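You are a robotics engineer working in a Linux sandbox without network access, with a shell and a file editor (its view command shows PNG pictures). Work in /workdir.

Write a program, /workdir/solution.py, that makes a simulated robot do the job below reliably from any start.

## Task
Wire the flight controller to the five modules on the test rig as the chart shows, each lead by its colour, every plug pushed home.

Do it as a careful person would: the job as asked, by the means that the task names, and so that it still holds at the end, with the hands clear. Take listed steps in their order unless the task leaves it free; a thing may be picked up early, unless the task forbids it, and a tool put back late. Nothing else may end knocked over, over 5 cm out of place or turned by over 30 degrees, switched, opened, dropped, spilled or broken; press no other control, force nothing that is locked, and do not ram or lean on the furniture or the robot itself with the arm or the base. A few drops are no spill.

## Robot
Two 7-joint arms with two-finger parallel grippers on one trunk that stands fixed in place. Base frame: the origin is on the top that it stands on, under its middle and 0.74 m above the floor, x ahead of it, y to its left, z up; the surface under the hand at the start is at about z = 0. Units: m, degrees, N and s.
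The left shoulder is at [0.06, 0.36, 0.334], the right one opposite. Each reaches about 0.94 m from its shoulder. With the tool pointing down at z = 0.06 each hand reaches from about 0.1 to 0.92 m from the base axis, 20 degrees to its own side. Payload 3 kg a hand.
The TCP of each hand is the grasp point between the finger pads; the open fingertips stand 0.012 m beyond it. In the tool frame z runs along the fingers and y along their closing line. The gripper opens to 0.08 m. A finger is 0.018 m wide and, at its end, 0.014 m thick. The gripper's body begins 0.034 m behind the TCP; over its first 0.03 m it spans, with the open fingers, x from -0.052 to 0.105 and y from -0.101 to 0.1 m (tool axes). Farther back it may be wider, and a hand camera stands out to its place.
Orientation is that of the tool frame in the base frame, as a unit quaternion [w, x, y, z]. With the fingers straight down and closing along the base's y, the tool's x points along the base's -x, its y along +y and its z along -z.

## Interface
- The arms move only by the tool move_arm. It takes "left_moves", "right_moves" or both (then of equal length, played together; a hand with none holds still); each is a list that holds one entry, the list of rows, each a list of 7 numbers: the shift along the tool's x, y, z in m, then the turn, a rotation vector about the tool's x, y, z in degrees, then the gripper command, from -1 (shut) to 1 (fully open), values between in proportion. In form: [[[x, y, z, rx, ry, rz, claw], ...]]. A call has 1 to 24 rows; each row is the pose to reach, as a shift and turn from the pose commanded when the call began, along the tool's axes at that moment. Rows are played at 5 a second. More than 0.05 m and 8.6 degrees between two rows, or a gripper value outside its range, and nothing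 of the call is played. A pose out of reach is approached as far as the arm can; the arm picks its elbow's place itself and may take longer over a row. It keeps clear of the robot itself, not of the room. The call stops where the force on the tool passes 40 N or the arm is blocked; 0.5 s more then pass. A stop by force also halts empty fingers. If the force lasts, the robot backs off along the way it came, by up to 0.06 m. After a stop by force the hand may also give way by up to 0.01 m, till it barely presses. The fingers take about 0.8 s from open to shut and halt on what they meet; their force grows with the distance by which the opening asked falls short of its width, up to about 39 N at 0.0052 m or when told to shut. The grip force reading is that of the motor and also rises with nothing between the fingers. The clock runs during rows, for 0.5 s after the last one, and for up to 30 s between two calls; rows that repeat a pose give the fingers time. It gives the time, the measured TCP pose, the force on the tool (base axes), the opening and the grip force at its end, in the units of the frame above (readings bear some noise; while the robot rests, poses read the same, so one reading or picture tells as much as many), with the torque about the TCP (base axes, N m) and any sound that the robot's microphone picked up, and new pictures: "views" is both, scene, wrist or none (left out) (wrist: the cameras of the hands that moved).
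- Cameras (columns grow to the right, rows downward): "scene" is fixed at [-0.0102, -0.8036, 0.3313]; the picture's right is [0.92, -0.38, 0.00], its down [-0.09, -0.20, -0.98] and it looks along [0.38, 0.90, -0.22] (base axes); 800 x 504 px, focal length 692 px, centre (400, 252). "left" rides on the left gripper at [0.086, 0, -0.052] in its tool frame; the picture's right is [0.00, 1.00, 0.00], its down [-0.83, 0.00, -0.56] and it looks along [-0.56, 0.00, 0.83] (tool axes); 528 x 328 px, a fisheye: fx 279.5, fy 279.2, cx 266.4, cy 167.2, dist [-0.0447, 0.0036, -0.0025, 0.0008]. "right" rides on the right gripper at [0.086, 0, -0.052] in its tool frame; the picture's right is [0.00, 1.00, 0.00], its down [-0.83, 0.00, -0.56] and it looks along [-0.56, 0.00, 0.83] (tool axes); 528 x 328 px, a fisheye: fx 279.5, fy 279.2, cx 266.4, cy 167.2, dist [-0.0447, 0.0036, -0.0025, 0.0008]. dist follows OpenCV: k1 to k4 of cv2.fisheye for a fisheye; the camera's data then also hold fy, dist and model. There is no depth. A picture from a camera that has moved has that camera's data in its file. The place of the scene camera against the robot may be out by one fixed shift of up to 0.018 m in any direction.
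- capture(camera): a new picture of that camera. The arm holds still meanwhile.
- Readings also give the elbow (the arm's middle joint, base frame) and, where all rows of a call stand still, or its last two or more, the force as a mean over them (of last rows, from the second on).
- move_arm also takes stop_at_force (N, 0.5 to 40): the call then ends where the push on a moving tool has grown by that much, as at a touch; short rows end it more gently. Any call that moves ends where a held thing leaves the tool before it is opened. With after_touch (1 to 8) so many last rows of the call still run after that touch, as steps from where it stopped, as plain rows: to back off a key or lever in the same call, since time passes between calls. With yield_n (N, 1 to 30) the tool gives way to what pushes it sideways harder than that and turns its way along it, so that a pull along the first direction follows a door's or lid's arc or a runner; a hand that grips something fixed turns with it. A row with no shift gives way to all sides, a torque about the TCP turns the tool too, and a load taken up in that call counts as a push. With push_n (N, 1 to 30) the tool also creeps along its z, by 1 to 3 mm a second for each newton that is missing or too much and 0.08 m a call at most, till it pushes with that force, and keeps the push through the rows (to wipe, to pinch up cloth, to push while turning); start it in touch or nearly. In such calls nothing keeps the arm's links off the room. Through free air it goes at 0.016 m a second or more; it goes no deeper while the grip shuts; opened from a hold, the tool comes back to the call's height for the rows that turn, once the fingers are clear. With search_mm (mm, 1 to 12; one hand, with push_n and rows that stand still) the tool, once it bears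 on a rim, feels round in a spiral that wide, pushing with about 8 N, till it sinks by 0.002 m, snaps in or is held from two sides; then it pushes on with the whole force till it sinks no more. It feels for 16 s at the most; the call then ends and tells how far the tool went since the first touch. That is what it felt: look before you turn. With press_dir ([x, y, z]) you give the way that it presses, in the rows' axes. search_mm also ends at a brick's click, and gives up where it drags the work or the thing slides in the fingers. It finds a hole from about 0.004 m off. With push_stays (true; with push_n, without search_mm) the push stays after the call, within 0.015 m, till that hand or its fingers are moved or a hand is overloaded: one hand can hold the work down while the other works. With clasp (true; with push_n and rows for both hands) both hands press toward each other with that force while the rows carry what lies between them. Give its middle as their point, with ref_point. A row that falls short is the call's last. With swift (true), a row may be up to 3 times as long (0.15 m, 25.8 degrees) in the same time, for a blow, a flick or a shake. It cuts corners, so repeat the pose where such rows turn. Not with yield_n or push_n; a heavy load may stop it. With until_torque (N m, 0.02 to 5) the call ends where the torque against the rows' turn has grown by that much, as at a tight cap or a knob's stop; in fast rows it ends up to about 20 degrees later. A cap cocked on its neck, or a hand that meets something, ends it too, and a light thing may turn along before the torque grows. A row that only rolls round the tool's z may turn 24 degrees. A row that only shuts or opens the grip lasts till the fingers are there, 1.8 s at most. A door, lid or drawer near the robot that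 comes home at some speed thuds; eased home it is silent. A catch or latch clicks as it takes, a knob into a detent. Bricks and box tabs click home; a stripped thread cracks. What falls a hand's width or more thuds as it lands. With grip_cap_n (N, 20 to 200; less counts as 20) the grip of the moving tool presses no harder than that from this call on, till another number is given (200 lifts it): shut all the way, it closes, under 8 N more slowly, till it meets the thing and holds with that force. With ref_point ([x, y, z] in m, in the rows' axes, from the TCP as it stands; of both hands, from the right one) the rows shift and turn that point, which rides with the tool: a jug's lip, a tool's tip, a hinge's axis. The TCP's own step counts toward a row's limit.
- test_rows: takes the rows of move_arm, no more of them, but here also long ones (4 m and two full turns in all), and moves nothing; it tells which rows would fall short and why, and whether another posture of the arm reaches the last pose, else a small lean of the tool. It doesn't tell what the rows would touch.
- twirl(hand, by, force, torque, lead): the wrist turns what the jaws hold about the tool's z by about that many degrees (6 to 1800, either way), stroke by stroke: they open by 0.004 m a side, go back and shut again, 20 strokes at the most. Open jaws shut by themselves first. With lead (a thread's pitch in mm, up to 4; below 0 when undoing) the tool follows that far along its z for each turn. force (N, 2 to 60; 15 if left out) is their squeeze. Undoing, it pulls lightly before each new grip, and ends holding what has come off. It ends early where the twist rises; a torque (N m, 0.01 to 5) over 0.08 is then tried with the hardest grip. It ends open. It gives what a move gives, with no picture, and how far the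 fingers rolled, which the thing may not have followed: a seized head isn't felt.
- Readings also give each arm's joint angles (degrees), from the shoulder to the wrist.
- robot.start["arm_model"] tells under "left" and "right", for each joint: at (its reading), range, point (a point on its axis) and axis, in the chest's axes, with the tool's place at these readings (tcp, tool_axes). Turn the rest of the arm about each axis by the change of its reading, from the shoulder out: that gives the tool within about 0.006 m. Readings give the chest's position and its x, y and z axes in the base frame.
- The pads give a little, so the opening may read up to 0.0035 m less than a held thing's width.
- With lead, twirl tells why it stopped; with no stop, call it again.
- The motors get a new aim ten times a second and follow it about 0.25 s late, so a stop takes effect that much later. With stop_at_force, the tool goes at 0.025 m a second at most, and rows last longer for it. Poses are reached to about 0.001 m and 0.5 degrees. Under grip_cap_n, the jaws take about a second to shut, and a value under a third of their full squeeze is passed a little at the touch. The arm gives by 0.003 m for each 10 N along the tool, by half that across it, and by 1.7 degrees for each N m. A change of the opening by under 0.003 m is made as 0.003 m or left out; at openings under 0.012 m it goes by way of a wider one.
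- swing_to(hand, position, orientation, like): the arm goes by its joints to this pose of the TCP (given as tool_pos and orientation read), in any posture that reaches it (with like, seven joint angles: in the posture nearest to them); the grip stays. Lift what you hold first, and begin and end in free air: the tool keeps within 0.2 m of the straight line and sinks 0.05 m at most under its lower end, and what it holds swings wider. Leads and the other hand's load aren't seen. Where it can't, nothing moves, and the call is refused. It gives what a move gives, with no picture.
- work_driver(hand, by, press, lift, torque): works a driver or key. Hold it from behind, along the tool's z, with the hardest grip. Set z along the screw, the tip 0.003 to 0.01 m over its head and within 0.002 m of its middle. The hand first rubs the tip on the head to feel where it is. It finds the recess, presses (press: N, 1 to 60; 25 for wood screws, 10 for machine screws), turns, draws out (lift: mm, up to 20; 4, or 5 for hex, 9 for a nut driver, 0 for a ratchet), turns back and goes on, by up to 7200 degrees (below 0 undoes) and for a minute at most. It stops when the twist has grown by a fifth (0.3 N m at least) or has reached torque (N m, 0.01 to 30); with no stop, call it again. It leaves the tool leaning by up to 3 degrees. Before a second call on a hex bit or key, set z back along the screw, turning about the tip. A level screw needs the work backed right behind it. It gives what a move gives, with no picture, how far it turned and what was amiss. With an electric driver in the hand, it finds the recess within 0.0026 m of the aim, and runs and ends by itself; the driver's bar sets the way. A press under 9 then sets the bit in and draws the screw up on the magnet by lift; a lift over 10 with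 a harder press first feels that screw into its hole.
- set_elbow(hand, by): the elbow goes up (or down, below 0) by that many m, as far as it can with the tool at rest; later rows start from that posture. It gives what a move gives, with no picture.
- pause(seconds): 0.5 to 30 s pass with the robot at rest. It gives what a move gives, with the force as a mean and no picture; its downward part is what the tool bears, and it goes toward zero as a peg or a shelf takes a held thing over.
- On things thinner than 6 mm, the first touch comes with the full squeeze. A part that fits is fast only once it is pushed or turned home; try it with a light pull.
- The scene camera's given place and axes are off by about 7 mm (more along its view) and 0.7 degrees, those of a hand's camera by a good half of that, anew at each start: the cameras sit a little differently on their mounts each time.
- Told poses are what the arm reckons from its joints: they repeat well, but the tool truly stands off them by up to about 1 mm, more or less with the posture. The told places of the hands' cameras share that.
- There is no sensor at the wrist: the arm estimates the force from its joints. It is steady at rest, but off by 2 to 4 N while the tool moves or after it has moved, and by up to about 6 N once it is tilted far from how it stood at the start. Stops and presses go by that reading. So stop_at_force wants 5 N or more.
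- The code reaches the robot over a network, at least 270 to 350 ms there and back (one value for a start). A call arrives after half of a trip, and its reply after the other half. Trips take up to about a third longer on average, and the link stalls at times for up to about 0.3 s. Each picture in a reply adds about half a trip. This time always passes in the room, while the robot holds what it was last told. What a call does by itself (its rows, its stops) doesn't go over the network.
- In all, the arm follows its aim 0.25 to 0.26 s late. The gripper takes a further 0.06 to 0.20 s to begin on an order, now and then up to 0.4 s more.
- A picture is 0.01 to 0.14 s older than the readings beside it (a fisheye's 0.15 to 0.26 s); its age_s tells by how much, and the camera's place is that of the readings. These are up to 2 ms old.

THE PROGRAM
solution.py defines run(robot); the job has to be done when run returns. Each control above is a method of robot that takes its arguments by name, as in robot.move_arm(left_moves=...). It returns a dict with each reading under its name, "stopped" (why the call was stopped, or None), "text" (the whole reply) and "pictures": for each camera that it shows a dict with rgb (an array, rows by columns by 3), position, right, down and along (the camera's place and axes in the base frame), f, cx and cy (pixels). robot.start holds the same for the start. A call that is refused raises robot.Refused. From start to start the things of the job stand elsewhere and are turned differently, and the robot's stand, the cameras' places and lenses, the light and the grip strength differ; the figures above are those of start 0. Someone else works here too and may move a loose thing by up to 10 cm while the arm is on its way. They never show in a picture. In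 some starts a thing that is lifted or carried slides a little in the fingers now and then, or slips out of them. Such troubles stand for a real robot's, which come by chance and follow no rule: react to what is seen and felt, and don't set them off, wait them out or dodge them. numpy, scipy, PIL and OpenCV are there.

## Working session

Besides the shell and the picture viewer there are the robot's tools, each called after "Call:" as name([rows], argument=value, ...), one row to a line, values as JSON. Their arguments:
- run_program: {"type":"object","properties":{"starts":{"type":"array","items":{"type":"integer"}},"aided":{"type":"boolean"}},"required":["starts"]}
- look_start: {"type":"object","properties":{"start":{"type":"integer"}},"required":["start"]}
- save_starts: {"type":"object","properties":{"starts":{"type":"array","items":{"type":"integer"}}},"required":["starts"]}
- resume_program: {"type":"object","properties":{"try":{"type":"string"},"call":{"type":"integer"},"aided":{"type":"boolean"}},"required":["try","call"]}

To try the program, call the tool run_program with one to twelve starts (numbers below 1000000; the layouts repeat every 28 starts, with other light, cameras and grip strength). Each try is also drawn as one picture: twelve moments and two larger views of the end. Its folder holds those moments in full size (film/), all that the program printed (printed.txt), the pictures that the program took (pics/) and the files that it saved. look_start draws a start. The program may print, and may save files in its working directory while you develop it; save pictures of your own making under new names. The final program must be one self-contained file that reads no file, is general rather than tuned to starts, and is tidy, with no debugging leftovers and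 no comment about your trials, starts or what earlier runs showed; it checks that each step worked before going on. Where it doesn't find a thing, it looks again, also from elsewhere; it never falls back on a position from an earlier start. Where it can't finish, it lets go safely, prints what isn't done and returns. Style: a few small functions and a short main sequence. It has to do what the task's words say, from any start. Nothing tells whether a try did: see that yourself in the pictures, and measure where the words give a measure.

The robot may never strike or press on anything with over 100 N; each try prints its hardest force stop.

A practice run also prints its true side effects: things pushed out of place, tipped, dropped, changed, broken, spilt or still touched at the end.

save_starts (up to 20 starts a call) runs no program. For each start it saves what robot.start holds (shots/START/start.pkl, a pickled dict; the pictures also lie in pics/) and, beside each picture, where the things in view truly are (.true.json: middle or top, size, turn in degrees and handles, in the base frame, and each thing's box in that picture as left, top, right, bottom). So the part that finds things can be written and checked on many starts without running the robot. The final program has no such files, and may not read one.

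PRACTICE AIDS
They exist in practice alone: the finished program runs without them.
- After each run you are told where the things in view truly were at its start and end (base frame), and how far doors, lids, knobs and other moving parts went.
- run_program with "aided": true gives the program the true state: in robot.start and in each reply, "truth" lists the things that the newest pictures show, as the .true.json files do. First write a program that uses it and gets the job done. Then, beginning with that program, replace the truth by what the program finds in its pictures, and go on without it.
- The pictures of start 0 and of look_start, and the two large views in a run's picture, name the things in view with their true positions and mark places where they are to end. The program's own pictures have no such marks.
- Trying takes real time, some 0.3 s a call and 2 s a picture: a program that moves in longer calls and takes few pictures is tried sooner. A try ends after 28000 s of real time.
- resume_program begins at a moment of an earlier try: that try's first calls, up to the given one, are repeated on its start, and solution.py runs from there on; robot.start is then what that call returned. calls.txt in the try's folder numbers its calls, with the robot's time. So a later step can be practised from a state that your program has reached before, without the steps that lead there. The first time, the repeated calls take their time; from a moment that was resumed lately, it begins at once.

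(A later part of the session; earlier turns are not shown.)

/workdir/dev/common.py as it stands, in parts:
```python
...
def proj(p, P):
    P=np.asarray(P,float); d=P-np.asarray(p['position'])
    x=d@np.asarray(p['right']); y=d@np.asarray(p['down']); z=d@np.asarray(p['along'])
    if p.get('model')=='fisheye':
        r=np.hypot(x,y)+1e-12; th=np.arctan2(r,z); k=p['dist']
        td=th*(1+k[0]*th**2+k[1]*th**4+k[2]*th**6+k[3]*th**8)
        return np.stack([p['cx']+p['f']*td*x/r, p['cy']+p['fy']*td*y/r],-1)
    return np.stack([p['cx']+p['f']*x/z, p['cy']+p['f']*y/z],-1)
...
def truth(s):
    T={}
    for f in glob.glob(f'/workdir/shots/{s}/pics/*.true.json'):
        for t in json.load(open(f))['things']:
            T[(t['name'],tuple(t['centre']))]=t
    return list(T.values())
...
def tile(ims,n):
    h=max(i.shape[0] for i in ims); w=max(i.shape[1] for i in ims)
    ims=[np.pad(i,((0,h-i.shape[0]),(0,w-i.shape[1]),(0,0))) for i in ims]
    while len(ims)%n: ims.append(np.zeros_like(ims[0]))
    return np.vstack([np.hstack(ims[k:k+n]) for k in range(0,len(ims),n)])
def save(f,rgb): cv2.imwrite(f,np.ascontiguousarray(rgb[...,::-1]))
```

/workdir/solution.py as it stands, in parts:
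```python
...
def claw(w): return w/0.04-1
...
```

```bash
cd /workdir; cat > dev/m2.py <<'E'
import numpy as np, cv2, time, pickle
from scipy.spatial.transform import Rotation as Rot
DOWN=np.diag([-1.,1,-1])
def ori(yaw=0,tilt=0):
    return Rot.from_euler('ZY',[yaw,-tilt],degrees=True).as_matrix()@DOWN
class Bot:
    def __init__(s,robot):
        s.r=robot; s.d=robot.start; s.aim={h:s.pose(h) for h in ('left','right')}; s.claw={'left':1.0,'right':1.0}; s.log=[]
    def pose(s,h):
        q=s.d[h+'_orientation']; return np.array(s.d[h+'_tool_pos']),Rot.from_quat([*q[1:],q[0]]).as_matrix()
    def row(s,h,p,R):
        cp,cR=s.aim[h]; return np.r_[cR.T@(np.asarray(p)-cp),Rot.from_matrix(cR.T@R).as_rotvec(degrees=True)]
    def go(s,goals,step=0.045,turn=8,hold=0,look=None,**kw):
        while True:
            D={h:s.row(h,*g) for h,g in goals.items()}
            n=max(1,int(np.ceil(max(max(np.linalg.norm(d[:3])/step,np.linalg.norm(d[3:])/turn) for d in D.values()))))
            m=min(n,24-hold)
            rows={h+'_moves':[[[*map(float,d*min(k,m)/n),float(s.claw[h])] for k in range(1,m+1+(hold if m==n else 0))]] for h,d in D.items()}
            s.d=s.r.move_arm(**rows,views='wrist' if look and m==n else 'none',**kw)
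            bad=False
            for h,d in D.items():
                cp,cR=s.aim[h]; s.aim[h]=(cp+cR@d[:3]*m/n,cR@Rot.from_rotvec(d[3:]*m/n,degrees=True).as_matrix())
                e=s.row(h,*s.pose(h))
                if s.d['stopped'] or np.linalg.norm(e[:3])>0.005 or np.linalg.norm(e[3:])>3:
                    print('SHORT',h,goals[h][0],np.round(e,3),s.d[h+'_joint angles'],[l[:200] for l in s.d['text'].split('\n') if 'reach' in l or 'stop' in l]); s.aim[h]=s.pose(h); bad=True
            if look and m==n:
                for h in goals: s.log.append(dict(tag=look,hand=h,pic=s.d['pictures'][h],tool=s.pose(h),truth=s.d.get('truth'),joints=s.d[h+'_joint angles'],w=s.d[h+'_grip_width']))
            if m==n or bad: return not bad
E
cat dev/m2.py > solution.py; cat >> solution.py <<'E'
PARK={'left':([0.22,0.70,0.33],ori(0,0)),'right':([0.22,-0.70,0.33],ori(0,0))}
def run(robot):
    b=Bot(robot); t0=time.time()
    c=[t for t in robot.start['truth'] if 'chart' in t['name']][0]['centre']; xf=c[0]-0.205; yc=c[1]
    b.go({h:([*b.pose(h)[0][:2],0.37],ori()) for h in PARK})
    b.go({'left':([0.38,0.4,0.33],ori()),'right':([0.38,-0.4,0.33],ori())})
    P={}
    for yl,yr in ((0.08,-0.40),(0.24,-0.24),(0.40,-0.08)):
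        b.go({'left':([xf-0.08,yc+yl,0.19],ori(0,-30)),'right':([xf-0.08,yc+yr,0.19],ori(0,-30))},hold=1,look='survey')
        for t in b.d['truth']:
            if 'plug' in t['name']: P[(t['name'],round(t['centre'][0],2),round(t['centre'][1],2))]=t
    for h,o,s in (('right','left',1),('left','right',-1)):
        b.go({o:PARK[o],h:([xf-0.08,-s*0.08+yc,0.19],ori(0,-30))})
        print(h,'parked other',b.d[o+'_joint angles'])
        for dx,dy,z,yaw,tilt in ((-0.07,0.03,0.15,0,-15),(-0.12,0.0,0.10,35,10),(-0.06,0.02,0.09,0,20),(-0.06,0.16,0.09,0,20),(-0.06,0.26,0.09,0,20),(-0.12,0.2,0.10,-35,10)):
            b.go({h:([xf+dx,yc+s*dy,z],ori(s*yaw,tilt))},hold=1,look='calib')
        mine=sorted([t for t in P.values() if s*(t['centre'][1])>0],key=lambda t:-s*t['centre'][1])
        for t in mine:
            yaw=t['yaw']+90; a=np.array([np.cos(np.radians(yaw)),np.sin(np.radians(yaw)),0]); c=np.array([*t['centre'][:2],0])
            b.go({h:(b.aim[h][0]*[1,1,0]+[0,0,0.12],b.aim[h][1])})
            b.go({h:(c+a*0.02+[0,0,0.12],ori(yaw,-15))},hold=1,look='top')
            b.claw[h]=-0.15
            b.go({h:(c-a*0.02+[0,0,0.075],ori(yaw,17))},hold=1,look='hover')
            b.claw[h]=1
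        if h=='right':
            rows=[[*map(float,b.row(h,p,R)),1.0] for p,R in (([0.35,-0.2,0.1],ori(0,17)),([0.33,-0.36,0.1],ori(0,17)),([0.33,-0.36,0.016],ori(0,28)),([0.4,0.7,0.1],ori(0,17)))]
            r=robot.test_rows(right_moves=[rows]); print({k:v for k,v in r.items() if k!='truth'})
            r=robot.test_rows(right_moves=[rows[:1]]); print({k:v for k,v in r.items() if k!='truth'})
        b.go({h:([0.36,-s*0.1,0.2],ori())})
    pickle.dump(b.log,open('log.pkl','wb')); print('real',time.time()-t0)
E
```

```text
(no output)
```

Call:
run_program(starts=[0,3,16,26], aided=true)

```text
start 0: the program ran to its end; ended at 107 s after 53 calls; force stops 0; side effects: none; picture: runs/007_start0/film.png
truly, at the start (base frame, m): yellow lead middle [0.162, -0.032, 0.003]; yellow plug middle [0.277, 0.013, 0.007], turned -94.0 degrees; yellow plug middle [0.27, -0.091, 0.007], turned -94.0 degrees; blue plug middle [0.259, 0.156, 0.007], turned -68.0 degrees; red lead middle [0.237, 0.146, 0.003]; red plug middle [0.346, 0.205, 0.007], turned -87.0 degrees; red plug middle [0.352, 0.101, 0.007], turned -86.0 degrees; green lead middle [0.236, -0.216, 0.003]; green plug middle [0.359, -0.2, 0.007], turned -107.0 degrees; green plug middle [0.328, -0.299, 0.007], turned -107.0 degrees; white lead middle [0.254, -0.047, 0.009]; white plug middle [0.348, 0.028, 0.007], turned -76.0 degrees; white plug middle [0.372, -0.073, 0.007], turned -76.0 degrees; wiring chart middle [0.619, 0.0, 0.133], turned -90.0 degrees
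truly, at the end (base frame, m): yellow lead middle [0.162, -0.032, 0.003]; yellow plug middle [0.277, 0.013, 0.007], turned -94.0 degrees; yellow plug middle [0.27, -0.091, 0.007], turned -94.0 degrees; blue plug middle [0.259, 0.156, 0.007], turned -68.0 degrees; red lead middle [0.237, 0.146, 0.003]; red plug middle [0.346, 0.205, 0.007], turned -87.0 degrees; red plug middle [0.352, 0.101, 0.007], turned -86.0 degrees; green lead middle [0.236, -0.216, 0.003]; green plug middle [0.359, -0.2, 0.007], turned -107.0 degrees; green plug middle [0.328, -0.299, 0.007], turned -107.0 degrees; white lead middle [0.254, -0.047, 0.009]; white plug middle [0.348, 0.028, 0.007], turned -76.0 degrees; white plug middle [0.372, -0.073, 0.007], turned -76.0 degrees; wiring chart middle [0.619, 0.0, 0.133], turned -90.0 degrees
right parked other [-25.8, -37.2, -35.7, 147.8, -22.5, 66.0, -46.0]
SHORT right [0.20545632 0.24650787 0.075     ] [-1.8000e-02 -0.0000e+00 -1.1000e-02  1.1300e-01  1.1067e+01  6.1000e-02] [54.4, 35.4, 22.3, 110.1, -29.9, 36.6, 74.9] ['right hand out of reach, approached as far as the arm can: row 3 (row 3: the arm would meet the other arm; short by 0.006 m and 3.0 degrees)']
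{'stopped': None, 'text': "right hand would fall short: row 3, 4 (row 3: the arm would meet the robot's body; short by 0.07 m and 10.0 degrees; no clear posture reaches the last pose from here)", 'right hand would fall short': "row 3, 4 (row 3: the arm would meet the robot's body; short by 0.07 m and 10.0 degrees; no clear posture reaches the last pose from here)", 'pictures': {}}
{'stopped': None, 'text': 'every row is in reach', 'every row is in reach': '', 'pictures': {}}
left parked other [17.2, -78.8, -59.4, 143.0, -58.5, 98.4, -14.4]
real 75.42151832580566

start 3: the program ran to its end; ended at 108 s after 53 calls; force stops 0; side effects: none; picture: runs/007_start3/film.png
truly, at the start (base frame, m): yellow lead middle [0.197, -0.167, 0.003]; yellow plug middle [0.298, -0.138, 0.007], turned -100.0 degrees; yellow plug middle [0.312, -0.166, 0.007], turned -64.0 degrees; blue lead middle [0.296, 0.385, 0.003]; blue plug middle [0.419, 0.369, 0.007], turned -122.0 degrees; blue plug middle [0.363, 0.281, 0.007], turned -122.0 degrees; red lead middle [0.17, 0.03, 0.004]; red plug middle [0.284, 0.08, 0.007], turned -92.0 degrees; red plug middle [0.281, -0.025, 0.007], turned -89.0 degrees; green lead middle [0.269, -0.427, 0.003]; green plug middle [0.352, -0.335, 0.007], turned -67.0 degrees; green plug middle [0.392, -0.431, 0.007], turned -67.0 degrees; white lead middle [0.256, -0.04, 0.003]; white plug middle [0.37, 0.002, 0.007], turned -95.0 degrees; white plug middle [0.364, -0.102, 0.007], turned -93.0 degrees; wiring chart middle [0.619, -0.05, 0.133], turned -90.0 degrees
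truly, at the end (base frame, m): yellow lead middle [0.197, -0.167, 0.003]; yellow plug middle [0.298, -0.138, 0.007], turned -100.0 degrees; yellow plug middle [0.312, -0.166, 0.007], turned -64.0 degrees; blue lead middle [0.296, 0.385, 0.003]; blue plug middle [0.419, 0.369, 0.007], turned -122.0 degrees; blue plug middle [0.363, 0.281, 0.007], turned -122.0 degrees; red lead middle [0.17, 0.03, 0.004]; red plug middle [0.284, 0.08, 0.007], turned -92.0 degrees; red plug middle [0.281, -0.025, 0.007], turned -89.0 degrees; green lead middle [0.269, -0.427, 0.003]; green plug middle [0.352, -0.335, 0.007], turned -67.0 degrees; green plug middle [0.392, -0.431, 0.007], turned -67.0 degrees; white lead middle [0.256, -0.04, 0.003]; white plug middle [0.37, 0.002, 0.007], turned -95.0 degrees; white plug middle [0.364, -0.102, 0.007], turned -93.0 degrees; wiring chart middle [0.619, -0.05, 0.133], turned -90.0 degrees
right parked other [-21.1, -39.5, -39.5, 147.6, -25.9, 67.3, -42.7]
SHORT right [0.40203904 0.37959839 0.075     ] [-4.5000e-02 -2.0000e-03 -2.7000e-02 -2.8000e-02  2.8225e+01 -1.5500e-01] [56.2, 78.0, 15.3, 25.3, -3.9, 76.8, 92.2] ['right hand out of reach, approached as far as the arm can: row 1 (row 1: the arm is stretched; short by 0.008 m and 4.0 degrees)']
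{'stopped': None, 'text': "right hand would fall short: row 3, 4 (row 3: the arm would meet the robot's body; short by 0.066 m and 9.0 degrees; no clear posture reaches the last pose from here)", 'right hand would fall short': "row 3, 4 (row 3: the arm would meet the robot's body; short by 0.066 m and 9.0 degrees; no clear posture reaches the last pose from here)", 'pictures': {}}
{'stopped': None, 'text': 'every row is in reach', 'every row is in reach': '', 'pictures': {}}
left parked other [16.1, -79.2, -58.6, 143.2, -58.0, 98.8, -15.2]
SHORT left [ 0.4104101  -0.42318538  0.12      ] [ 1.000e-02  5.200e-02  3.000e-03  1.660e-01 -6.266e+00 -3.203e+00] [61.7, 75.2, 9.6, 28.8, -0.6, 76.7, 90.5] ['left hand out of reach, approached as far as the arm can: row 4 (row 4: the arm is stretched; short by 0.011 m and 1.0 degrees)']
SHORT left [ 0.3735899  -0.43881462  0.075     ] [-0.041  0.052 -0.033 -0.729 25.725 -3.149] [61.7, 75.2, 9.6, 28.9, -0.6, 76.6, 90.5] ['left hand out of reach, approached as far as the arm can: row 1 (row 1: the arm is stretched; short by 0.018 m and 6.0 degrees)']
real 76.35620617866516

start 16: the program ran to its end; ended at 112 s after 53 calls; force stops 0; side effects: none; picture: runs/007_start16/film.png
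truly, at the start (base frame, m): yellow lead middle [0.264, -0.345, 0.003]; yellow plug middle [0.361, -0.269, 0.007], turned -77.0 degrees; yellow plug middle [0.385, -0.37, 0.007], turned -77.0 degrees; blue lead middle [0.279, 0.2, 0.003]; blue plug middle [0.398, 0.233, 0.007], turned -99.0 degrees; blue plug middle [0.381, 0.131, 0.007], turned -99.0 degrees; red lead middle [0.278, -0.013, 0.003]; red plug middle [0.362, 0.078, 0.007], turned -67.0 degrees; red plug middle [0.402, -0.018, 0.007], turned -67.0 degrees; green lead middle [0.249, -0.489, 0.003]; green plug middle [0.366, -0.447, 0.007], turned -95.0 degrees; green plug middle [0.357, -0.55, 0.007], turned -95.0 degrees; white lead middle [0.258, -0.187, 0.003]; white plug middle [0.359, -0.116, 0.007], turned -80.0 degrees; white plug middle [0.378, -0.218, 0.007], turned -80.0 degrees; wiring chart middle [0.664, -0.13, 0.133], turned -89.0 degrees
truly, at the end (base frame, m): yellow lead middle [0.264, -0.345, 0.003]; yellow plug middle [0.361, -0.269, 0.007], turned -77.0 degrees; yellow plug middle [0.385, -0.37, 0.007], turned -77.0 degrees; blue lead middle [0.279, 0.2, 0.003]; blue plug middle [0.398, 0.233, 0.007], turned -99.0 degrees; blue plug middle [0.381, 0.131, 0.007], turned -99.0 degrees; red lead middle [0.278, -0.013, 0.003]; red plug middle [0.362, 0.078, 0.007], turned -67.0 degrees; red plug middle [0.402, -0.018, 0.007], turned -67.0 degrees; green lead middle [0.249, -0.489, 0.003]; green plug middle [0.366, -0.447, 0.007], turned -95.0 degrees; green plug middle [0.357, -0.55, 0.007], turned -95.0 degrees; white lead middle [0.258, -0.187, 0.003]; white plug middle [0.359, -0.116, 0.007], turned -80.0 degrees; white plug middle [0.378, -0.218, 0.007], turned -80.0 degrees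; wiring chart middle [0.664, -0.13, 0.133], turned -89.0 degrees
right parked other [-13.1, -44.3, -45.9, 147.1, -31.9, 70.4, -37.7]
{'stopped': None, 'text': "right hand would fall short: row 3, 4 (row 3: the arm would meet the robot's body; short by 0.07 m and 10.0 degrees; no clear posture reaches the last pose from here)", 'right hand would fall short': "row 3, 4 (row 3: the arm would meet the robot's body; short by 0.07 m and 10.0 degrees; no clear posture reaches the last pose from here)", 'pictures': {}}
{'stopped': None, 'text': 'every row is in reach', 'every row is in reach': '', 'pictures': {}}
left parked other [16.8, -78.9, -59.1, 143.1, -58.3, 98.6, -14.4]
SHORT left [ 0.37692389 -0.55174311  0.12      ] [ 4.1000e-02  1.6300e-01  1.1000e-02  1.2630e+00 -1.7781e+01 -3.0272e+01] [69.4, 73.9, 1.1, 30.2, -4.6, 77.9, 95.7] ['left hand out of reach, approached as far as the arm can: row 2 (row 2: the arm is stretched; short by 0.018 m and 4.0 degrees)']
SHORT left [ 0.33707611 -0.54825689  0.075     ] [-1.0000e-02  1.6300e-01 -4.4000e-02 -6.8280e+00  1.3359e+01 -2.8984e+01] [69.4, 73.7, 1.1, 30.5, -4.7, 77.7, 95.4] ['left hand out of reach, approached as far as the arm can: row 1 (row 1: the arm is stretched; short by 0.033 m and 6.0 degrees)']
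SHORT left [ 0.38592389 -0.44874311  0.12      ] [ 4.1000e-02  5.9000e-02  1.1000e-02  1.3420e+00 -1.7472e+01 -2.8964e+01] [69.4, 77.7, 1.2, 23.1, -4.4, 81.0, 94.2] ['left hand out of reach, approached as far as the arm can: row 1 (row 1: the arm is stretched; short by 0.014 m and 6.0 degrees)']
SHORT left [ 0.34607611 -0.44525689  0.075     ] [-9.0000e-03  5.6000e-02 -4.1000e-02 -5.8690e+00  1.2946e+01 -2.6387e+01] [69.7, 79.5, 1.0, 20.5, -5.0, 81.2, 92.7] ['left hand out of reach, approached as far as the arm can: row 1 (row 1: the arm is stretched; short by 0.011 m and 4.0 degrees)']
SHORT left [ 0.4044874  -0.36550098  0.12      ] [ 2.500e-02 -3.000e-03  7.000e-03  3.800e-02 -8.001e+00 -3.738e+00] [63.4, 74.1, 4.6, 30.1, 2.5, 77.7, 80.9] ['left hand out of reach, approached as far as the arm can: row 2 (row 2: the arm is stretched; short by 0.005 m and 2.0 degrees)']
real 79.81446266174316

start 26: the program ran to its end; ended at 109 s after 53 calls; force stops 0; side effects: none; picture: runs/007_start26/film.png
truly, at the start (base frame, m): yellow lead middle [0.223, -0.157, 0.003]; yellow plug middle [0.317, -0.077, 0.007], turned -74.0 degrees; yellow plug middle [0.345, -0.177, 0.007], turned -74.0 degrees; blue lead middle [0.196, 0.121, 0.005]; blue plug middle [0.285, 0.195, 0.009], turned -76.0 degrees; blue plug middle [0.311, 0.135, 0.007], turned -57.0 degrees; red lead middle [0.258, 0.133, 0.003]; red plug middle [0.374, 0.17, 0.007], turned -99.0 degrees; red plug middle [0.365, 0.066, 0.007], turned -95.0 degrees; green lead middle [0.239, -0.363, 0.003]; green plug middle [0.355, -0.321, 0.007], turned -95.0 degrees; green plug middle [0.346, -0.425, 0.007], turned -95.0 degrees; white lead middle [0.276, 0.044, 0.007]; white plug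 middle [0.385, 0.105, 0.007], turned -89.0 degrees; white plug middle [0.387, 0.001, 0.007], turned -89.0 degrees; wiring chart middle [0.662, -0.047, 0.133], turned -90.0 degrees
truly, at the end (base frame, m): yellow lead middle [0.223, -0.157, 0.003]; yellow plug middle [0.317, -0.077, 0.007], turned -74.0 degrees; yellow plug middle [0.345, -0.177, 0.007], turned -74.0 degrees; blue lead middle [0.196, 0.121, 0.005]; blue plug middle [0.285, 0.195, 0.009], turned -76.0 degrees; blue plug middle [0.311, 0.135, 0.007], turned -57.0 degrees; red lead middle [0.258, 0.133, 0.003]; red plug middle [0.374, 0.17, 0.007], turned -99.0 degrees; red plug middle [0.365, 0.066, 0.007], turned -95.0 degrees; green lead middle [0.239, -0.363, 0.003]; green plug middle [0.355, -0.321, 0.007], turned -95.0 degrees; green plug middle [0.346, -0.425, 0.007], turned -95.0 degrees; white lead middle [0.276, 0.044, 0.007]; white plug middle [0.385, 0.105, 0.007], turned -89.0 degrees; white plug middle [0.387, 0.001, 0.007], turned -89.0 degrees; wiring chart middle [0.662, -0.047, 0.133], turned -90.0 degrees
right parked other [-20.5, -39.8, -40.0, 147.5, -26.3, 67.5, -42.9]
{'stopped': None, 'text': "right hand would fall short: row 3, 4 (row 3: the arm would meet the robot's body; short by 0.066 m and 9.0 degrees; no clear posture reaches the last pose from here)", 'right hand would fall short': "row 3, 4 (row 3: the arm would meet the robot's body; short by 0.066 m and 9.0 degrees; no clear posture reaches the last pose from here)", 'pictures': {}}
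{'stopped': None, 'text': 'every row is in reach', 'every row is in reach': '', 'pictures': {}}
left parked other [16.6, -78.4, -59.1, 142.9, -58.0, 98.3, -14.8]
SHORT left [ 0.36592389 -0.42674311  0.12      ] [ 1.3000e-02  5.2000e-02  4.0000e-03  3.2400e-01 -6.6250e+00 -1.1121e+01] [62.6, 75.6, 13.1, 27.5, -5.5, 81.7, 73.4] ['left hand out of reach, approached as far as the arm can: row 5 (row 5: the arm is stretched; short by 0.022 m and 5.0 degrees)']
SHORT left [ 0.32607611 -0.42325689  0.12      ] [ 0.007 -0.001  0.021  0.025 -0.043 -0.251] [75.3, 77.4, -2.6, 29.7, -14.5, 67.6, 75.1] ['left hand out of reach, approached as far as the arm can: row 2 (row 2: the arm would meet the other arm; short by 0.022 m and 0.0 degrees)']
real 75.93814373016357
```

```bash
cd /workdir; ls runs runs/007*; cat runs/007*/printed.txt | cut -c1-900
```

```text
runs:
003_start0
004_start0
005_start0
006_start0
007_start0
007_start16
007_start26
007_start3

runs/007_start0:
calls.txt
film
film.png
log.pkl
pics
printed.txt
solution.py

runs/007_start16:
calls.txt
film
film.png
log.pkl
pics
printed.txt
solution.py

runs/007_start26:
calls.txt
film
film.png
log.pkl
pics
printed.txt
solution.py

runs/007_start3:
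calls.txt
film
film.png
log.pkl
pics
printed.txt
solution.py
right parked other [-25.8, -37.2, -35.7, 147.8, -22.5, 66.0, -46.0]
SHORT right [0.20545632 0.24650787 0.075     ] [-1.8000e-02 -0.0000e+00 -1.1000e-02  1.1300e-01  1.1067e+01  6.1000e-02] [54.4, 35.4, 22.3, 110.1, -29.9, 36.6, 74.9] ['right hand out of reach, approached as far as the arm can: row 3 (row 3: the arm would meet the other arm; short by 0.006 m and 3.0 degrees)']
{'stopped': None, 'text': "right hand would fall short: row 3, 4 (row 3: the arm would meet the robot's body; short by 0.07 m and 10.0 degrees; no clear posture reaches the last pose from here)", 'right hand would fall short': "row 3, 4 (row 3: the arm would meet the robot's body; short by 0.07 m and 10.0 degrees; no clear posture reaches the last pose from here)", 'pictures': {}}
{'stopped': None, 'text': 'every row is in reach', 'every row is in reach': '', 'pictures': {}}
left parked other [17.2, -78.8, -59.4, 143.0, -58.5, 98.4, -14.4]
real 75.42151832580566
right parked other [-13.1, -44.3, -45.9, 147.1, -31.9, 70.4, -37.7]
{'stopped': None, 'text': "right hand would fall short: row 3, 4 (row 3: the arm would meet the robot's body; short by 0.07 m and 10.0 degrees; no clear posture reaches the last pose from here)", 'right hand would fall short': "row 3, 4 (row 3: the arm would meet the robot's body; short by 0.07 m and 10.0 degrees; no clear posture reaches the last pose from here)", 'pictures': {}}
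{'stopped': None, 'text': 'every row is in reach', 'every row is in reach': '', 'pictures': {}}
left parked other [16.8, -78.9, -59.1, 143.1, -58.3, 98.6, -14.4]
SHORT left [ 0.37692389 -0.55174311  0.12      ] [ 4.1000e-02  1.6300e-01  1.1000e-02  1.2630e+00 -1.7781e+01 -3.0272e+01] [69.4, 73.9, 1.1, 30.2, -4.6, 77.9, 95.7] ['left hand out of reach, approached as far as the arm can: row 2 (row 2: the arm is stretched; short by 0.018 m and 4.0 degrees)']
SHORT left [ 0.33707611 -0.54825689  0.075     ] [-1.0000e-02  1.6300e-01 -4.4000e-02 -6.8280e+00  1.3359e+01 -2.8984e+01] [69.4, 73.7, 1.1, 30.5, -4.7, 77.7, 95.4] ['left hand out of reach, approached as far as the arm can: row 1 (row 1: the arm is stretched; short by 0.033 m and 6.0 degrees)']
SHORT left [ 0.38592389 -0.44874311  0.12      ] [ 4.1000e-02  5.9000e-02  1.1000e-02  1.3420e+00 -1.7472e+01 -2.8964e+01] [69.4, 77.7, 1.2, 23.1, -4.4, 81.0, 94.2] ['left hand out of reach, approached as far as the arm can: row 1 (row 1: the arm is stretched; short by 0.014 m and 6.0 degrees)']
SHORT left [ 0.34607611 -0.44525689  0.075     ] [-9.0000e-03  5.6000e-02 -4.1000e-02 -5.8690e+00  1.2946e+01 -2.6387e+01] [69.7, 79.5, 1.0, 20.5, -5.0, 81.2, 92.7] ['left hand out of reach, approached as far as the arm can: row 1 (row 1: the arm is stretched; short by 0.011 m and 4.0 degrees)']
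SHORT left [ 0.4044874  -0.36550098  0.12      ] [ 2.500e-02 -3.000e-03  7.000e-03  3.800e-02 -8.001e+00 -3.738e+00] [63.4, 74.1, 4.6, 30.1, 2.5, 77.7, 80.9] ['left hand out of reach, approached as far as the arm can: row 2 (row 2: the arm is stretched; short by 0.005 m and 2.0 degrees)']
real 79.81446266174316
right parked other [-20.5, -39.8, -40.0, 147.5, -26.3, 67.5, -42.9]
{'stopped': None, 'text': "right hand would fall short: row 3, 4 (row 3: the arm would meet the robot's body; short by 0.066 m and 9.0 degrees; no clear posture reaches the last pose from here)", 'right hand would fall short': "row 3, 4 (row 3: the arm would meet the robot's body; short by 0.066 m and 9.0 degrees; no clear posture reaches the last pose from here)", 'pictures': {}}
{'stopped': None, 'text': 'every row is in reach', 'every row is in reach': '', 'pictures': {}}
left parked other [16.6, -78.4, -59.1, 142.9, -58.0, 98.3, -14.8]
SHORT left [ 0.36592389 -0.42674311  0.12      ] [ 1.3000e-02  5.2000e-02  4.0000e-03  3.2400e-01 -6.6250e+00 -1.1121e+01] [62.6, 75.6, 13.1, 27.5, -5.5, 81.7, 73.4] ['left hand out of reach, approached as far as the arm can: row 5 (row 5: the arm is stretched; short by 0.022 m and 5.0 degrees)']
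SHORT left [ 0.32607611 -0.42325689  0.12      ] [ 0.007 -0.001  0.021  0.025 -0.043 -0.251] [75.3, 77.4, -2.6, 29.7, -14.5, 67.6, 75.1] ['left hand out of reach, approached as far as the arm can: row 2 (row 2: the arm would meet the other arm; short by 0.022 m and 0.0 degrees)']
real 75.93814373016357
right parked other [-21.1, -39.5, -39.5, 147.6, -25.9, 67.3, -42.7]
SHORT right [0.40203904 0.37959839 0.075     ] [-4.5000e-02 -2.0000e-03 -2.7000e-02 -2.8000e-02  2.8225e+01 -1.5500e-01] [56.2, 78.0, 15.3, 25.3, -3.9, 76.8, 92.2] ['right hand out of reach, approached as far as the arm can: row 1 (row 1: the arm is stretched; short by 0.008 m and 4.0 degrees)']
{'stopped': None, 'text': "right hand would fall short: row 3, 4 (row 3: the arm would meet the robot's body; short by 0.066 m and 9.0 degrees; no clear posture reaches the last pose from here)", 'right hand would fall short': "row 3, 4 (row 3: the arm would meet the robot's body; short by 0.066 m and 9.0 degrees; no clear posture reaches the last pose from here)", 'pictures': {}}
{'stopped': None, 'text': 'every row is in reach', 'every row is in reach': '', 'pictures': {}}
left parked other [16.1, -79.2, -58.6, 143.2, -58.0, 98.8, -15.2]
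SHORT left [ 0.4104101  -0.42318538  0.12      ] [ 1.000e-02  5.200e-02  3.000e-03  1.660e-01 -6.266e+00 -3.203e+00] [61.7, 75.2, 9.6, 28.8, -0.6, 76.7, 90.5] ['left hand out of reach, approached as far as the arm can: row 4 (row 4: the arm is stretched; short by 0.011 m and 1.0 degrees)']
SHORT left [ 0.3735899  -0.43881462  0.075     ] [-0.041  0.052 -0.033 -0.729 25.725 -3.149] [61.7, 75.2, 9.6, 28.9, -0.6, 76.6, 90.5] ['left hand out of reach, approached as far as the arm can: row 1 (row 1: the arm is stretched; short by 0.018 m and 6.0 degrees)']
real 76.35620617866516
```

```bash
cd /workdir; cat > dev/t.py <<'E'
import sys; sys.path.insert(0,'dev')
from common import *
L=pickle.load(open('runs/007_start26/log.pkl','rb'))
ims=[l['pic']['rgb'][::-1,::-1] for l in L if l['tag']=='survey'][:4]+[l['pic']['rgb'][::-1,::-1] for l in L if l['tag']=='calib'][:4]
ims+=[l['pic']['rgb'][::-1,::-1] for l in L if l['tag'] in('top','hover')][:4]
L=pickle.load(open('runs/007_start3/log.pkl','rb'))
ims+=[l['pic']['rgb'][::-1,::-1] for l in L if l['tag'] in('top','hover')][-4:]
save('pics/a.png',tile(ims,4))
E
python3 dev/t.py
```

```text
(no output)
```

View /workdir/pics/a.png

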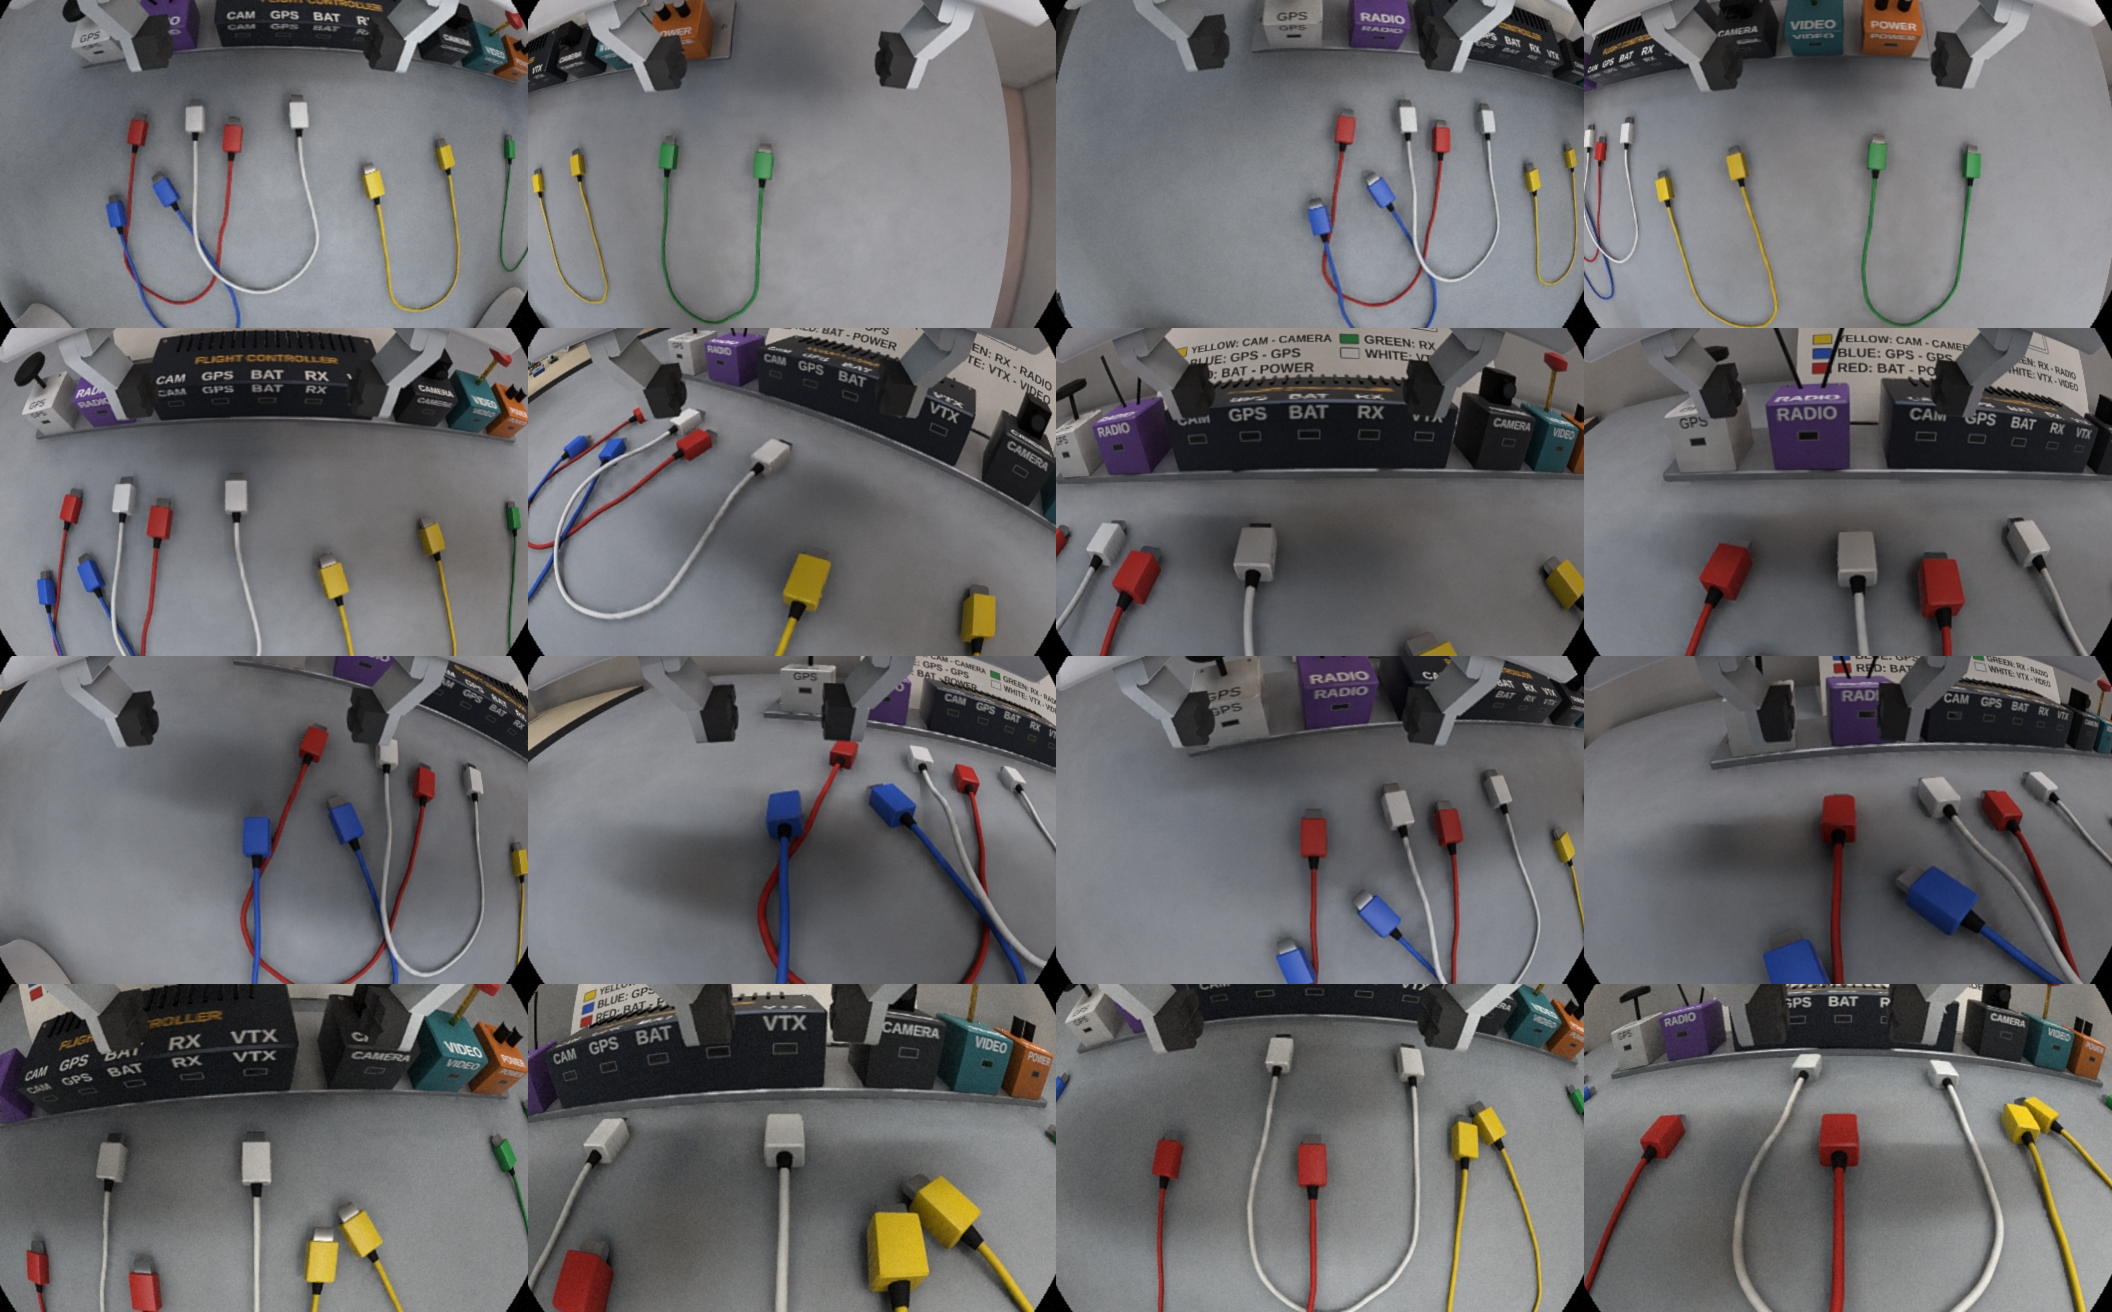

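```bash
cd /workdir; cat > dev/cal.py <<'E'
import sys; sys.path.insert(0,'dev')
from common import *
from scipy.spatial.transform import Rotation as Rot
from scipy.optimize import least_squares
SY=np.array([.2705,.185,.105,.065,.025,-.015,-.055,-.135,-.21,-.285])
def fixed(p,c):
    A=np.stack([p['right'],p['down'],p['along']],1); q=dict(p)
    q['position']=p['position']+A@c[:3]; B=A@Rot.from_rotvec(c[3:6]).as_matrix()
    q['right'],q['down'],q['along']=B.T
    return q
def frame(r): 
    return np.array([r[0],r[1],0]),Rot.from_euler('z',r[2]).as_matrix()
RES=0.00025
def template(out,blur,w=0.0128,h=0.0053,rim=0.0009):
    u,v=np.meshgrid(np.arange(-44,45)*RES,np.arange(-28,29)*RES)
    d=np.maximum(abs(u)-w/2,abs(v)-h/2)
    t=np.clip(d/RES+.5,0,1)+(out-1)*np.clip((d-rim)/RES+.5,0,1)
    return cv2.GaussianBlur(t.astype(np.float32),(0,0),blur[0],sigmaY=blur[1])
def find(p,c,A,reach):
    n=int(reach/RES); u,v=np.meshgrid(np.arange(-44-n,45+n)*RES,np.arange(-28-n,29+n)*RES)
    P=c-u[...,None]*A[:,1]-v[...,None]*A[:,2]
    uv=proj(p,P).astype(np.float32)
    c0=proj(p,c)
    if not(15<c0[0]<513 and 8<c0[1]<318): return None
    g=cv2.remap(p['rgb'].mean(2).astype(np.float32),uv[...,0],uv[...,1],cv2.INTER_CUBIC,borderMode=cv2.BORDER_REPLICATE)
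    s=[np.linalg.norm(proj(p,c+RES*A[:,k])-c0) for k in (1,2)]
    if min(s)<0.17: return None
    S=np.max([cv2.matchTemplate(g,template(o,0.75/np.array(s)),cv2.TM_CCOEFF_NORMED) for o in (0,0.25,0.5,1)],0)
    j,i=np.unravel_index(S.argmax(),S.shape)
    if min(i,j)==0 or max(i,j)==2*n: return None
    sub=lambda a,b,c:(a-c)/(2*(a-2*b+c))
    di=sub(*S[j,i-1:i+2]); dj=sub(*S[j-1:j+2,i])
    return proj(p,c-(i+di-n)*RES*A[:,1]-(j+dj-n)*RES*A[:,2]),S[j,i],g
if __name__=='__main__':
  for s in (0,3,16,26):
    L=pickle.load(open(f'runs/007_start{s}/log.pkl','rb'))
    c=[t for t in truth(s) if 'chart' in t['name']][0]['centre']
    V=[l for l in L if l['tag']=='calib']
    x=np.r_[c[0]-0.205,c[1],0,np.zeros(12)]
    def sock(x,k,dy=0,dz=0): o,A=frame(x); return o+A@[0,SY[k]+dy,0.036+dz]
    def cam(x,l): return fixed(l['pic'],x[3:9] if l['hand']=='left' else x[9:15])
    for reach in (0.015,0.006,0.003):
        obs=[]
        for l in V:
            for k in range(10):
                r=find(cam(x,l),sock(x,k),frame(x)[1],reach)
                if r and r[1]>0.7: obs.append((l,k,r[0],r[1]))
        def res(x): return np.r_[np.concatenate([proj(cam(x,l),sock(x,k))-uv for l,k,uv,_ in obs]),x[3:15]/np.tile([.004]*3+[.007]*3,2)*0.3]
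        x=least_squares(res,x,loss='soft_l1',f_scale=0.5,x_scale=0.001).x
    e=res(x)[:-12].reshape(-1,2)
    print(s,len(obs),'rig',x[:3].round(4),'L',(x[3:9]*1000).round(1),'R',(x[9:15]*1000).round(1),'rms',e.std(0).round(2),'minscore %.2f med %.2f'%(min(o[3] for o in obs),np.median([o[3] for o in obs])))
    def res2(y): return np.r_[np.concatenate([proj(cam(y,l),sock(y,k,y[15+k],y[25+k])+[y[35+k],0,0])-uv for l,k,uv,_ in obs]),y[3:15]/np.tile([.004]*3+[.007]*3,2)*0.3,y[15:]*30,y[17:22].mean()*1e4,y[37:42].mean()*1e4]
    y=least_squares(res2,np.r_[x,np.zeros(30)],loss='soft_l1',f_scale=0.5,x_scale=0.001).x
    print('   dy',(y[15:25]*1000).round(1),'dz',(y[25:35]*1000).round(1),'dx',(y[35:]*1000).round(1),res2(y)[:2*len(obs)].std().round(2))
E
python3 dev/cal.py
```

```text
0 59 rig [ 4.151e-01 -2.000e-04  1.900e-03] L [  1.2   3.6  -5.8  -2.7   1.8 -10.3] R [-5.1 -4.6 -1.6 -7.6 -8.6 -8.7] rms [0.41 0.53] minscore 0.75 med 0.93
   dy [-0.9 -0.1  0.   0.  -0.   0.  -0.1  0.1  0.3  0.6] dz [2.2 2.1 1.8 1.7 1.4 1.3 1.3 1.3 1.2 1.9] dx [-1.4 -0.9 -0.3 -0.3  0.3  0.1  0.1 -0.2 -0.  -1.6] 0.38
3 63 rig [ 0.4152 -0.0515 -0.0016] L [-3.  -1.8 13.5  0.9 -1.   4.4] R [-4.4  1.6  4.1 -6.3 12.7  2.1] rms [0.62 0.39] minscore 0.77 med 0.94
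   dy [-0.2  0.5  0.3  0.1 -0.  -0.2 -0.2  0.2  0.1  0.9] dz [ 1.3  0.4  0.1  0.2 -0.1 -0.4 -0.3 -0.2  0.  -0.1] dx [-2.5 -1.1 -0.3 -0.3  0.1  0.3  0.2 -0.3 -1.3 -1.6] 0.44
16 25 rig [ 4.659e-01 -1.495e-01  1.000e-04] L [-2.1  0.3 -4.7 -8.4  3.9  4.4] R [-3.1  5.8 -0.7 -2.6 -0.4 -5. ] rms [0.23 0.3 ] minscore 0.71 med 0.91
   dy [ 0.  -0.   0.  -0.3  0.   0.2  0.   0.   0.1  0.6] dz [0.  0.  1.4 1.9 1.6 1.6 1.1 1.6 1.6 1.9] dx [ 0.   0.   0.4 -0.4 -0.2 -0.2  0.5  0.3  0.1 -0.3] 0.17
26 60 rig [ 0.4643 -0.0517 -0.0012] L [ 1.5 -4.7 -0.8 -5.2  5.4  4.6] R [-4.3  2.3 -4.2  0.2  4.6  3.6] rms [0.37 0.36] minscore 0.73 med 0.94
   dy [-0.4 -0.   0.1  0.  -0.   0.  -0.1 -0.2 -0.1  0.4] dz [-1.  -0.5 -0.5 -0.4 -0.4 -0.3 -0.3 -0.2  0.   0.5] dx [-0.1 -0.4 -0.1 -0.2  0.1  0.1  0.1  0.1  0.3 -0.7] 0.33
```

```bash
cd /workdir; cat > dev/cal2.py <<'E'
import sys; sys.path.insert(0,'dev')
from cal import *
np.set_printoptions(suppress=True,linewidth=200)
for s in (0,3,16,26):
    L=pickle.load(open(f'runs/007_start{s}/log.pkl','rb'))
    c=[t for t in truth(s) if 'chart' in t['name']][0]['centre']
    V=[l for l in L if l['tag'] in('calib','hover','top')]
    x=np.r_[c[0]-0.205,c[1]-0.02*(s==16),0,np.zeros(12+6)]
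    def sock(x,k): o,A=frame(x); return o+A@[0,SY[k],0.036]
    def cam(x,l):
        i=l['hand']=='right'; q=fixed(l['pic'],x[3+6*i:9+6*i]); e=x[15+3*i:18+3*i]
        q['f']=q['f']*(1+e[0]); q['fy']=q['fy']*(1+e[0]+e[1]); q['dist']=q['dist']+[e[2],0,0,0]; return q
    for reach in (0.015,0.006,0.003):
        obs=[]
        for l in V:
            for k in range(10):
                r=find(cam(x,l),sock(x,k),frame(x)[1],reach)
                if r and r[1]>0.8: obs.append((l,k,r[0],r[1]))
        def res(x,w=1e3): return np.r_[np.concatenate([proj(cam(x,l),sock(x,k))-uv for l,k,uv,_ in obs]),x[3:15]/np.tile([.004]*3+[.007]*3,2)*0.3,x[15:]*w]
        x=least_squares(res,x,loss='soft_l1',f_scale=0.5,x_scale=0.001).x
    print(s,len(obs),(x*1000).round(1),res(x)[:2*len(obs)].std().round(2))
    y=least_squares(lambda x:res(x,1),x,loss='soft_l1',f_scale=0.5,x_scale=0.001).x
    print('  f',(y*1000).round(1),res(y)[:2*len(obs)].std().round(2))
    if s in (0,3):
        e=res(x)[:2*len(obs)].reshape(-1,2)
        for l in V:
            m=[i for i,o in enumerate(obs) if o[0] is l]
            if m and l['tag']=='calib': print('    ',l['hand'],l['tool'][0],e[m].mean(0).round(2),e[m].std(0).round(2),len(m),l['pic']['age_s'])
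    # told camera pose in the tool frame
    l=V[0]; print('  cam in tool',(l['tool'][1].T@(l['pic']['position']-l['tool'][0])).round(4),(V[-1]['tool'][1].T@(V[-1]['pic']['position']-V[-1]['tool'][0])).round(4))
E
python3 dev/cal2.py
```

```text
0 134 [415.    0.3  -0.6   1.6   3.4  -6.   -1.9   1.5  -9.   -4.5  -2.7  -1.8   0.6  -8.9  -5.8  -0.   -0.1  -0.    0.   -0.    0. ] 0.62
  f [415.    0.2  -0.6   1.5   4.8  -3.4   6.6   1.8  -9.2  -4.5  -3.3  -3.3  -3.1  -8.9  -5.8 -15.5  -5.    8.7   8.5   1.3  -4.8] 0.61
     right [0.3437 0.0307 0.1501] [-0.09  0.71] [0.11 0.15] 6 0.244
     right [ 0.2937 -0.0003  0.1004] [0.16 0.77] [0.14 0.32] 6 0.253
     right [0.3538 0.0203 0.0905] [-0.45 -0.62] [0.14 0.26] 7 0.229
     right [0.3536 0.1595 0.0903] [-0.23 -0.92] [0.08 0.37] 6 0.227
     right [0.3541 0.2598 0.0898] [0.12 0.16] [0.41 0.18] 4 0.245
     right [0.294  0.1999 0.1001] [ 1.3  -0.79] [0.27 0.07] 4 0.244
     left [ 0.3441 -0.0297  0.1504] [ 0.27 -0.22] [0.15 0.17] 3 0.204
     left [0.2942 0.001  0.1008] [-0.43  0.6 ] [0.06 0.07] 4 0.211
     left [ 0.354  -0.0202  0.09  ] [0.37 0.35] [0.2  0.25] 6 0.205
     left [ 0.3538 -0.1602  0.09  ] [ 0.1  -0.06] [0.15 0.07] 6 0.203
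     left [ 0.3531 -0.2595  0.0903] [0.09 0.08] [0.25 0.05] 3 0.221
     left [ 0.294  -0.2     0.1003] [0.42 0.26] [0.28 0.33] 3 0.214
  cam in tool [ 0.0872  0.0005 -0.0521] [ 0.0855  0.0002 -0.0514]
3 119 [415.2 -51.3  -0.8  -2.2  -2.3  13.7  -2.4  -5.    4.6  -4.3   1.8   4.1  -5.3  13.3   2.1   0.   -0.1   0.    0.   -0.1  -0.1] 0.59
  f [415.2 -51.3  -0.9  -2.3  -0.7  15.1  10.6  -4.8   4.5  -4.5   2.4   2.2   0.1  14.    2.4 -10.8 -11.3   6.8  10.9 -10.2  -9.1] 0.57
     right [ 0.3436 -0.0198  0.1497] [ 0.14 -0.01] [0.26 0.21] 4 0.203
     right [ 0.2938 -0.0503  0.0999] [0.28 0.06] [0.52 0.12] 5 0.22
     right [ 0.3542 -0.0302  0.0898] [-0.31  0.06] [0.21 0.18] 7 0.218
     right [0.3531 0.1099 0.0895] [-0.56 -0.65] [0.41 0.24] 6 0.213
     right [0.3541 0.2098 0.0897] [-0.05 -0.12] [0.32 0.27] 3 0.222
     right [0.2936 0.15   0.1006] [0.33 0.34] [0.16 0.45] 4 0.196
     left [ 0.3437 -0.08    0.15  ] [ 1.16 -0.23] [0.16 0.21] 6 0.246
     left [ 0.2937 -0.0496  0.0999] [ 0.3  -0.32] [0.1  0.09] 6 0.244
     left [ 0.3541 -0.0699  0.09  ] [0.17 0.08] [0.05 0.12] 6 0.228
     left [ 0.3536 -0.2103  0.0896] [ 1.56 -0.23] [0.43 0.28] 5 0.226
     left [ 0.3537 -0.3095  0.0899] [-0.78  1.08] [0.11 0.14] 3 0.235
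     left [ 0.2943 -0.2498  0.1004] [-0.02  0.37] [0.27 0.38] 4 0.233
  cam in tool [ 0.0866  0.0004 -0.0524] [ 0.0865 -0.001  -0.0513]
16 109 [ 465.2 -149.3   -0.1   -2.3    1.9   -5.9    3.     5.9    4.2    2.6    2.8   -8.    -6.9    1.9  -10.8   -0.1   -0.1   -0.1   -0.     0.    -0. ] 0.72
  f [ 465.2 -149.2    0.1   -2.3    4.5   -3.5   20.9    6.2    4.     2.5    2.3   -6.8  -10.9    2.7  -11.   -14.8  -16.9    7.4   -5.     6.3    1.6] 0.71
  cam in tool [ 0.0876  0.0001 -0.0523] [ 0.0851  0.0005 -0.0508]
26 120 [464.6 -52.2  -1.    1.9  -4.5  -0.8  -5.2   1.2   5.3  -5.3   2.7  -4.2   1.4   7.8   3.1  -0.   -0.   -0.1   0.    0.    0. ] 0.47
  f [464.6 -52.2  -0.9   1.8  -4.3  -0.3  -3.6   1.4   5.3  -5.2   1.9  -5.9  -3.4   7.3   3.1  -1.5  -1.4  -1.1   9.1   2.8  -4. ] 0.47
  cam in tool [ 0.0861 -0.0011 -0.053 ] [ 0.0878  0.0009 -0.0521]
```

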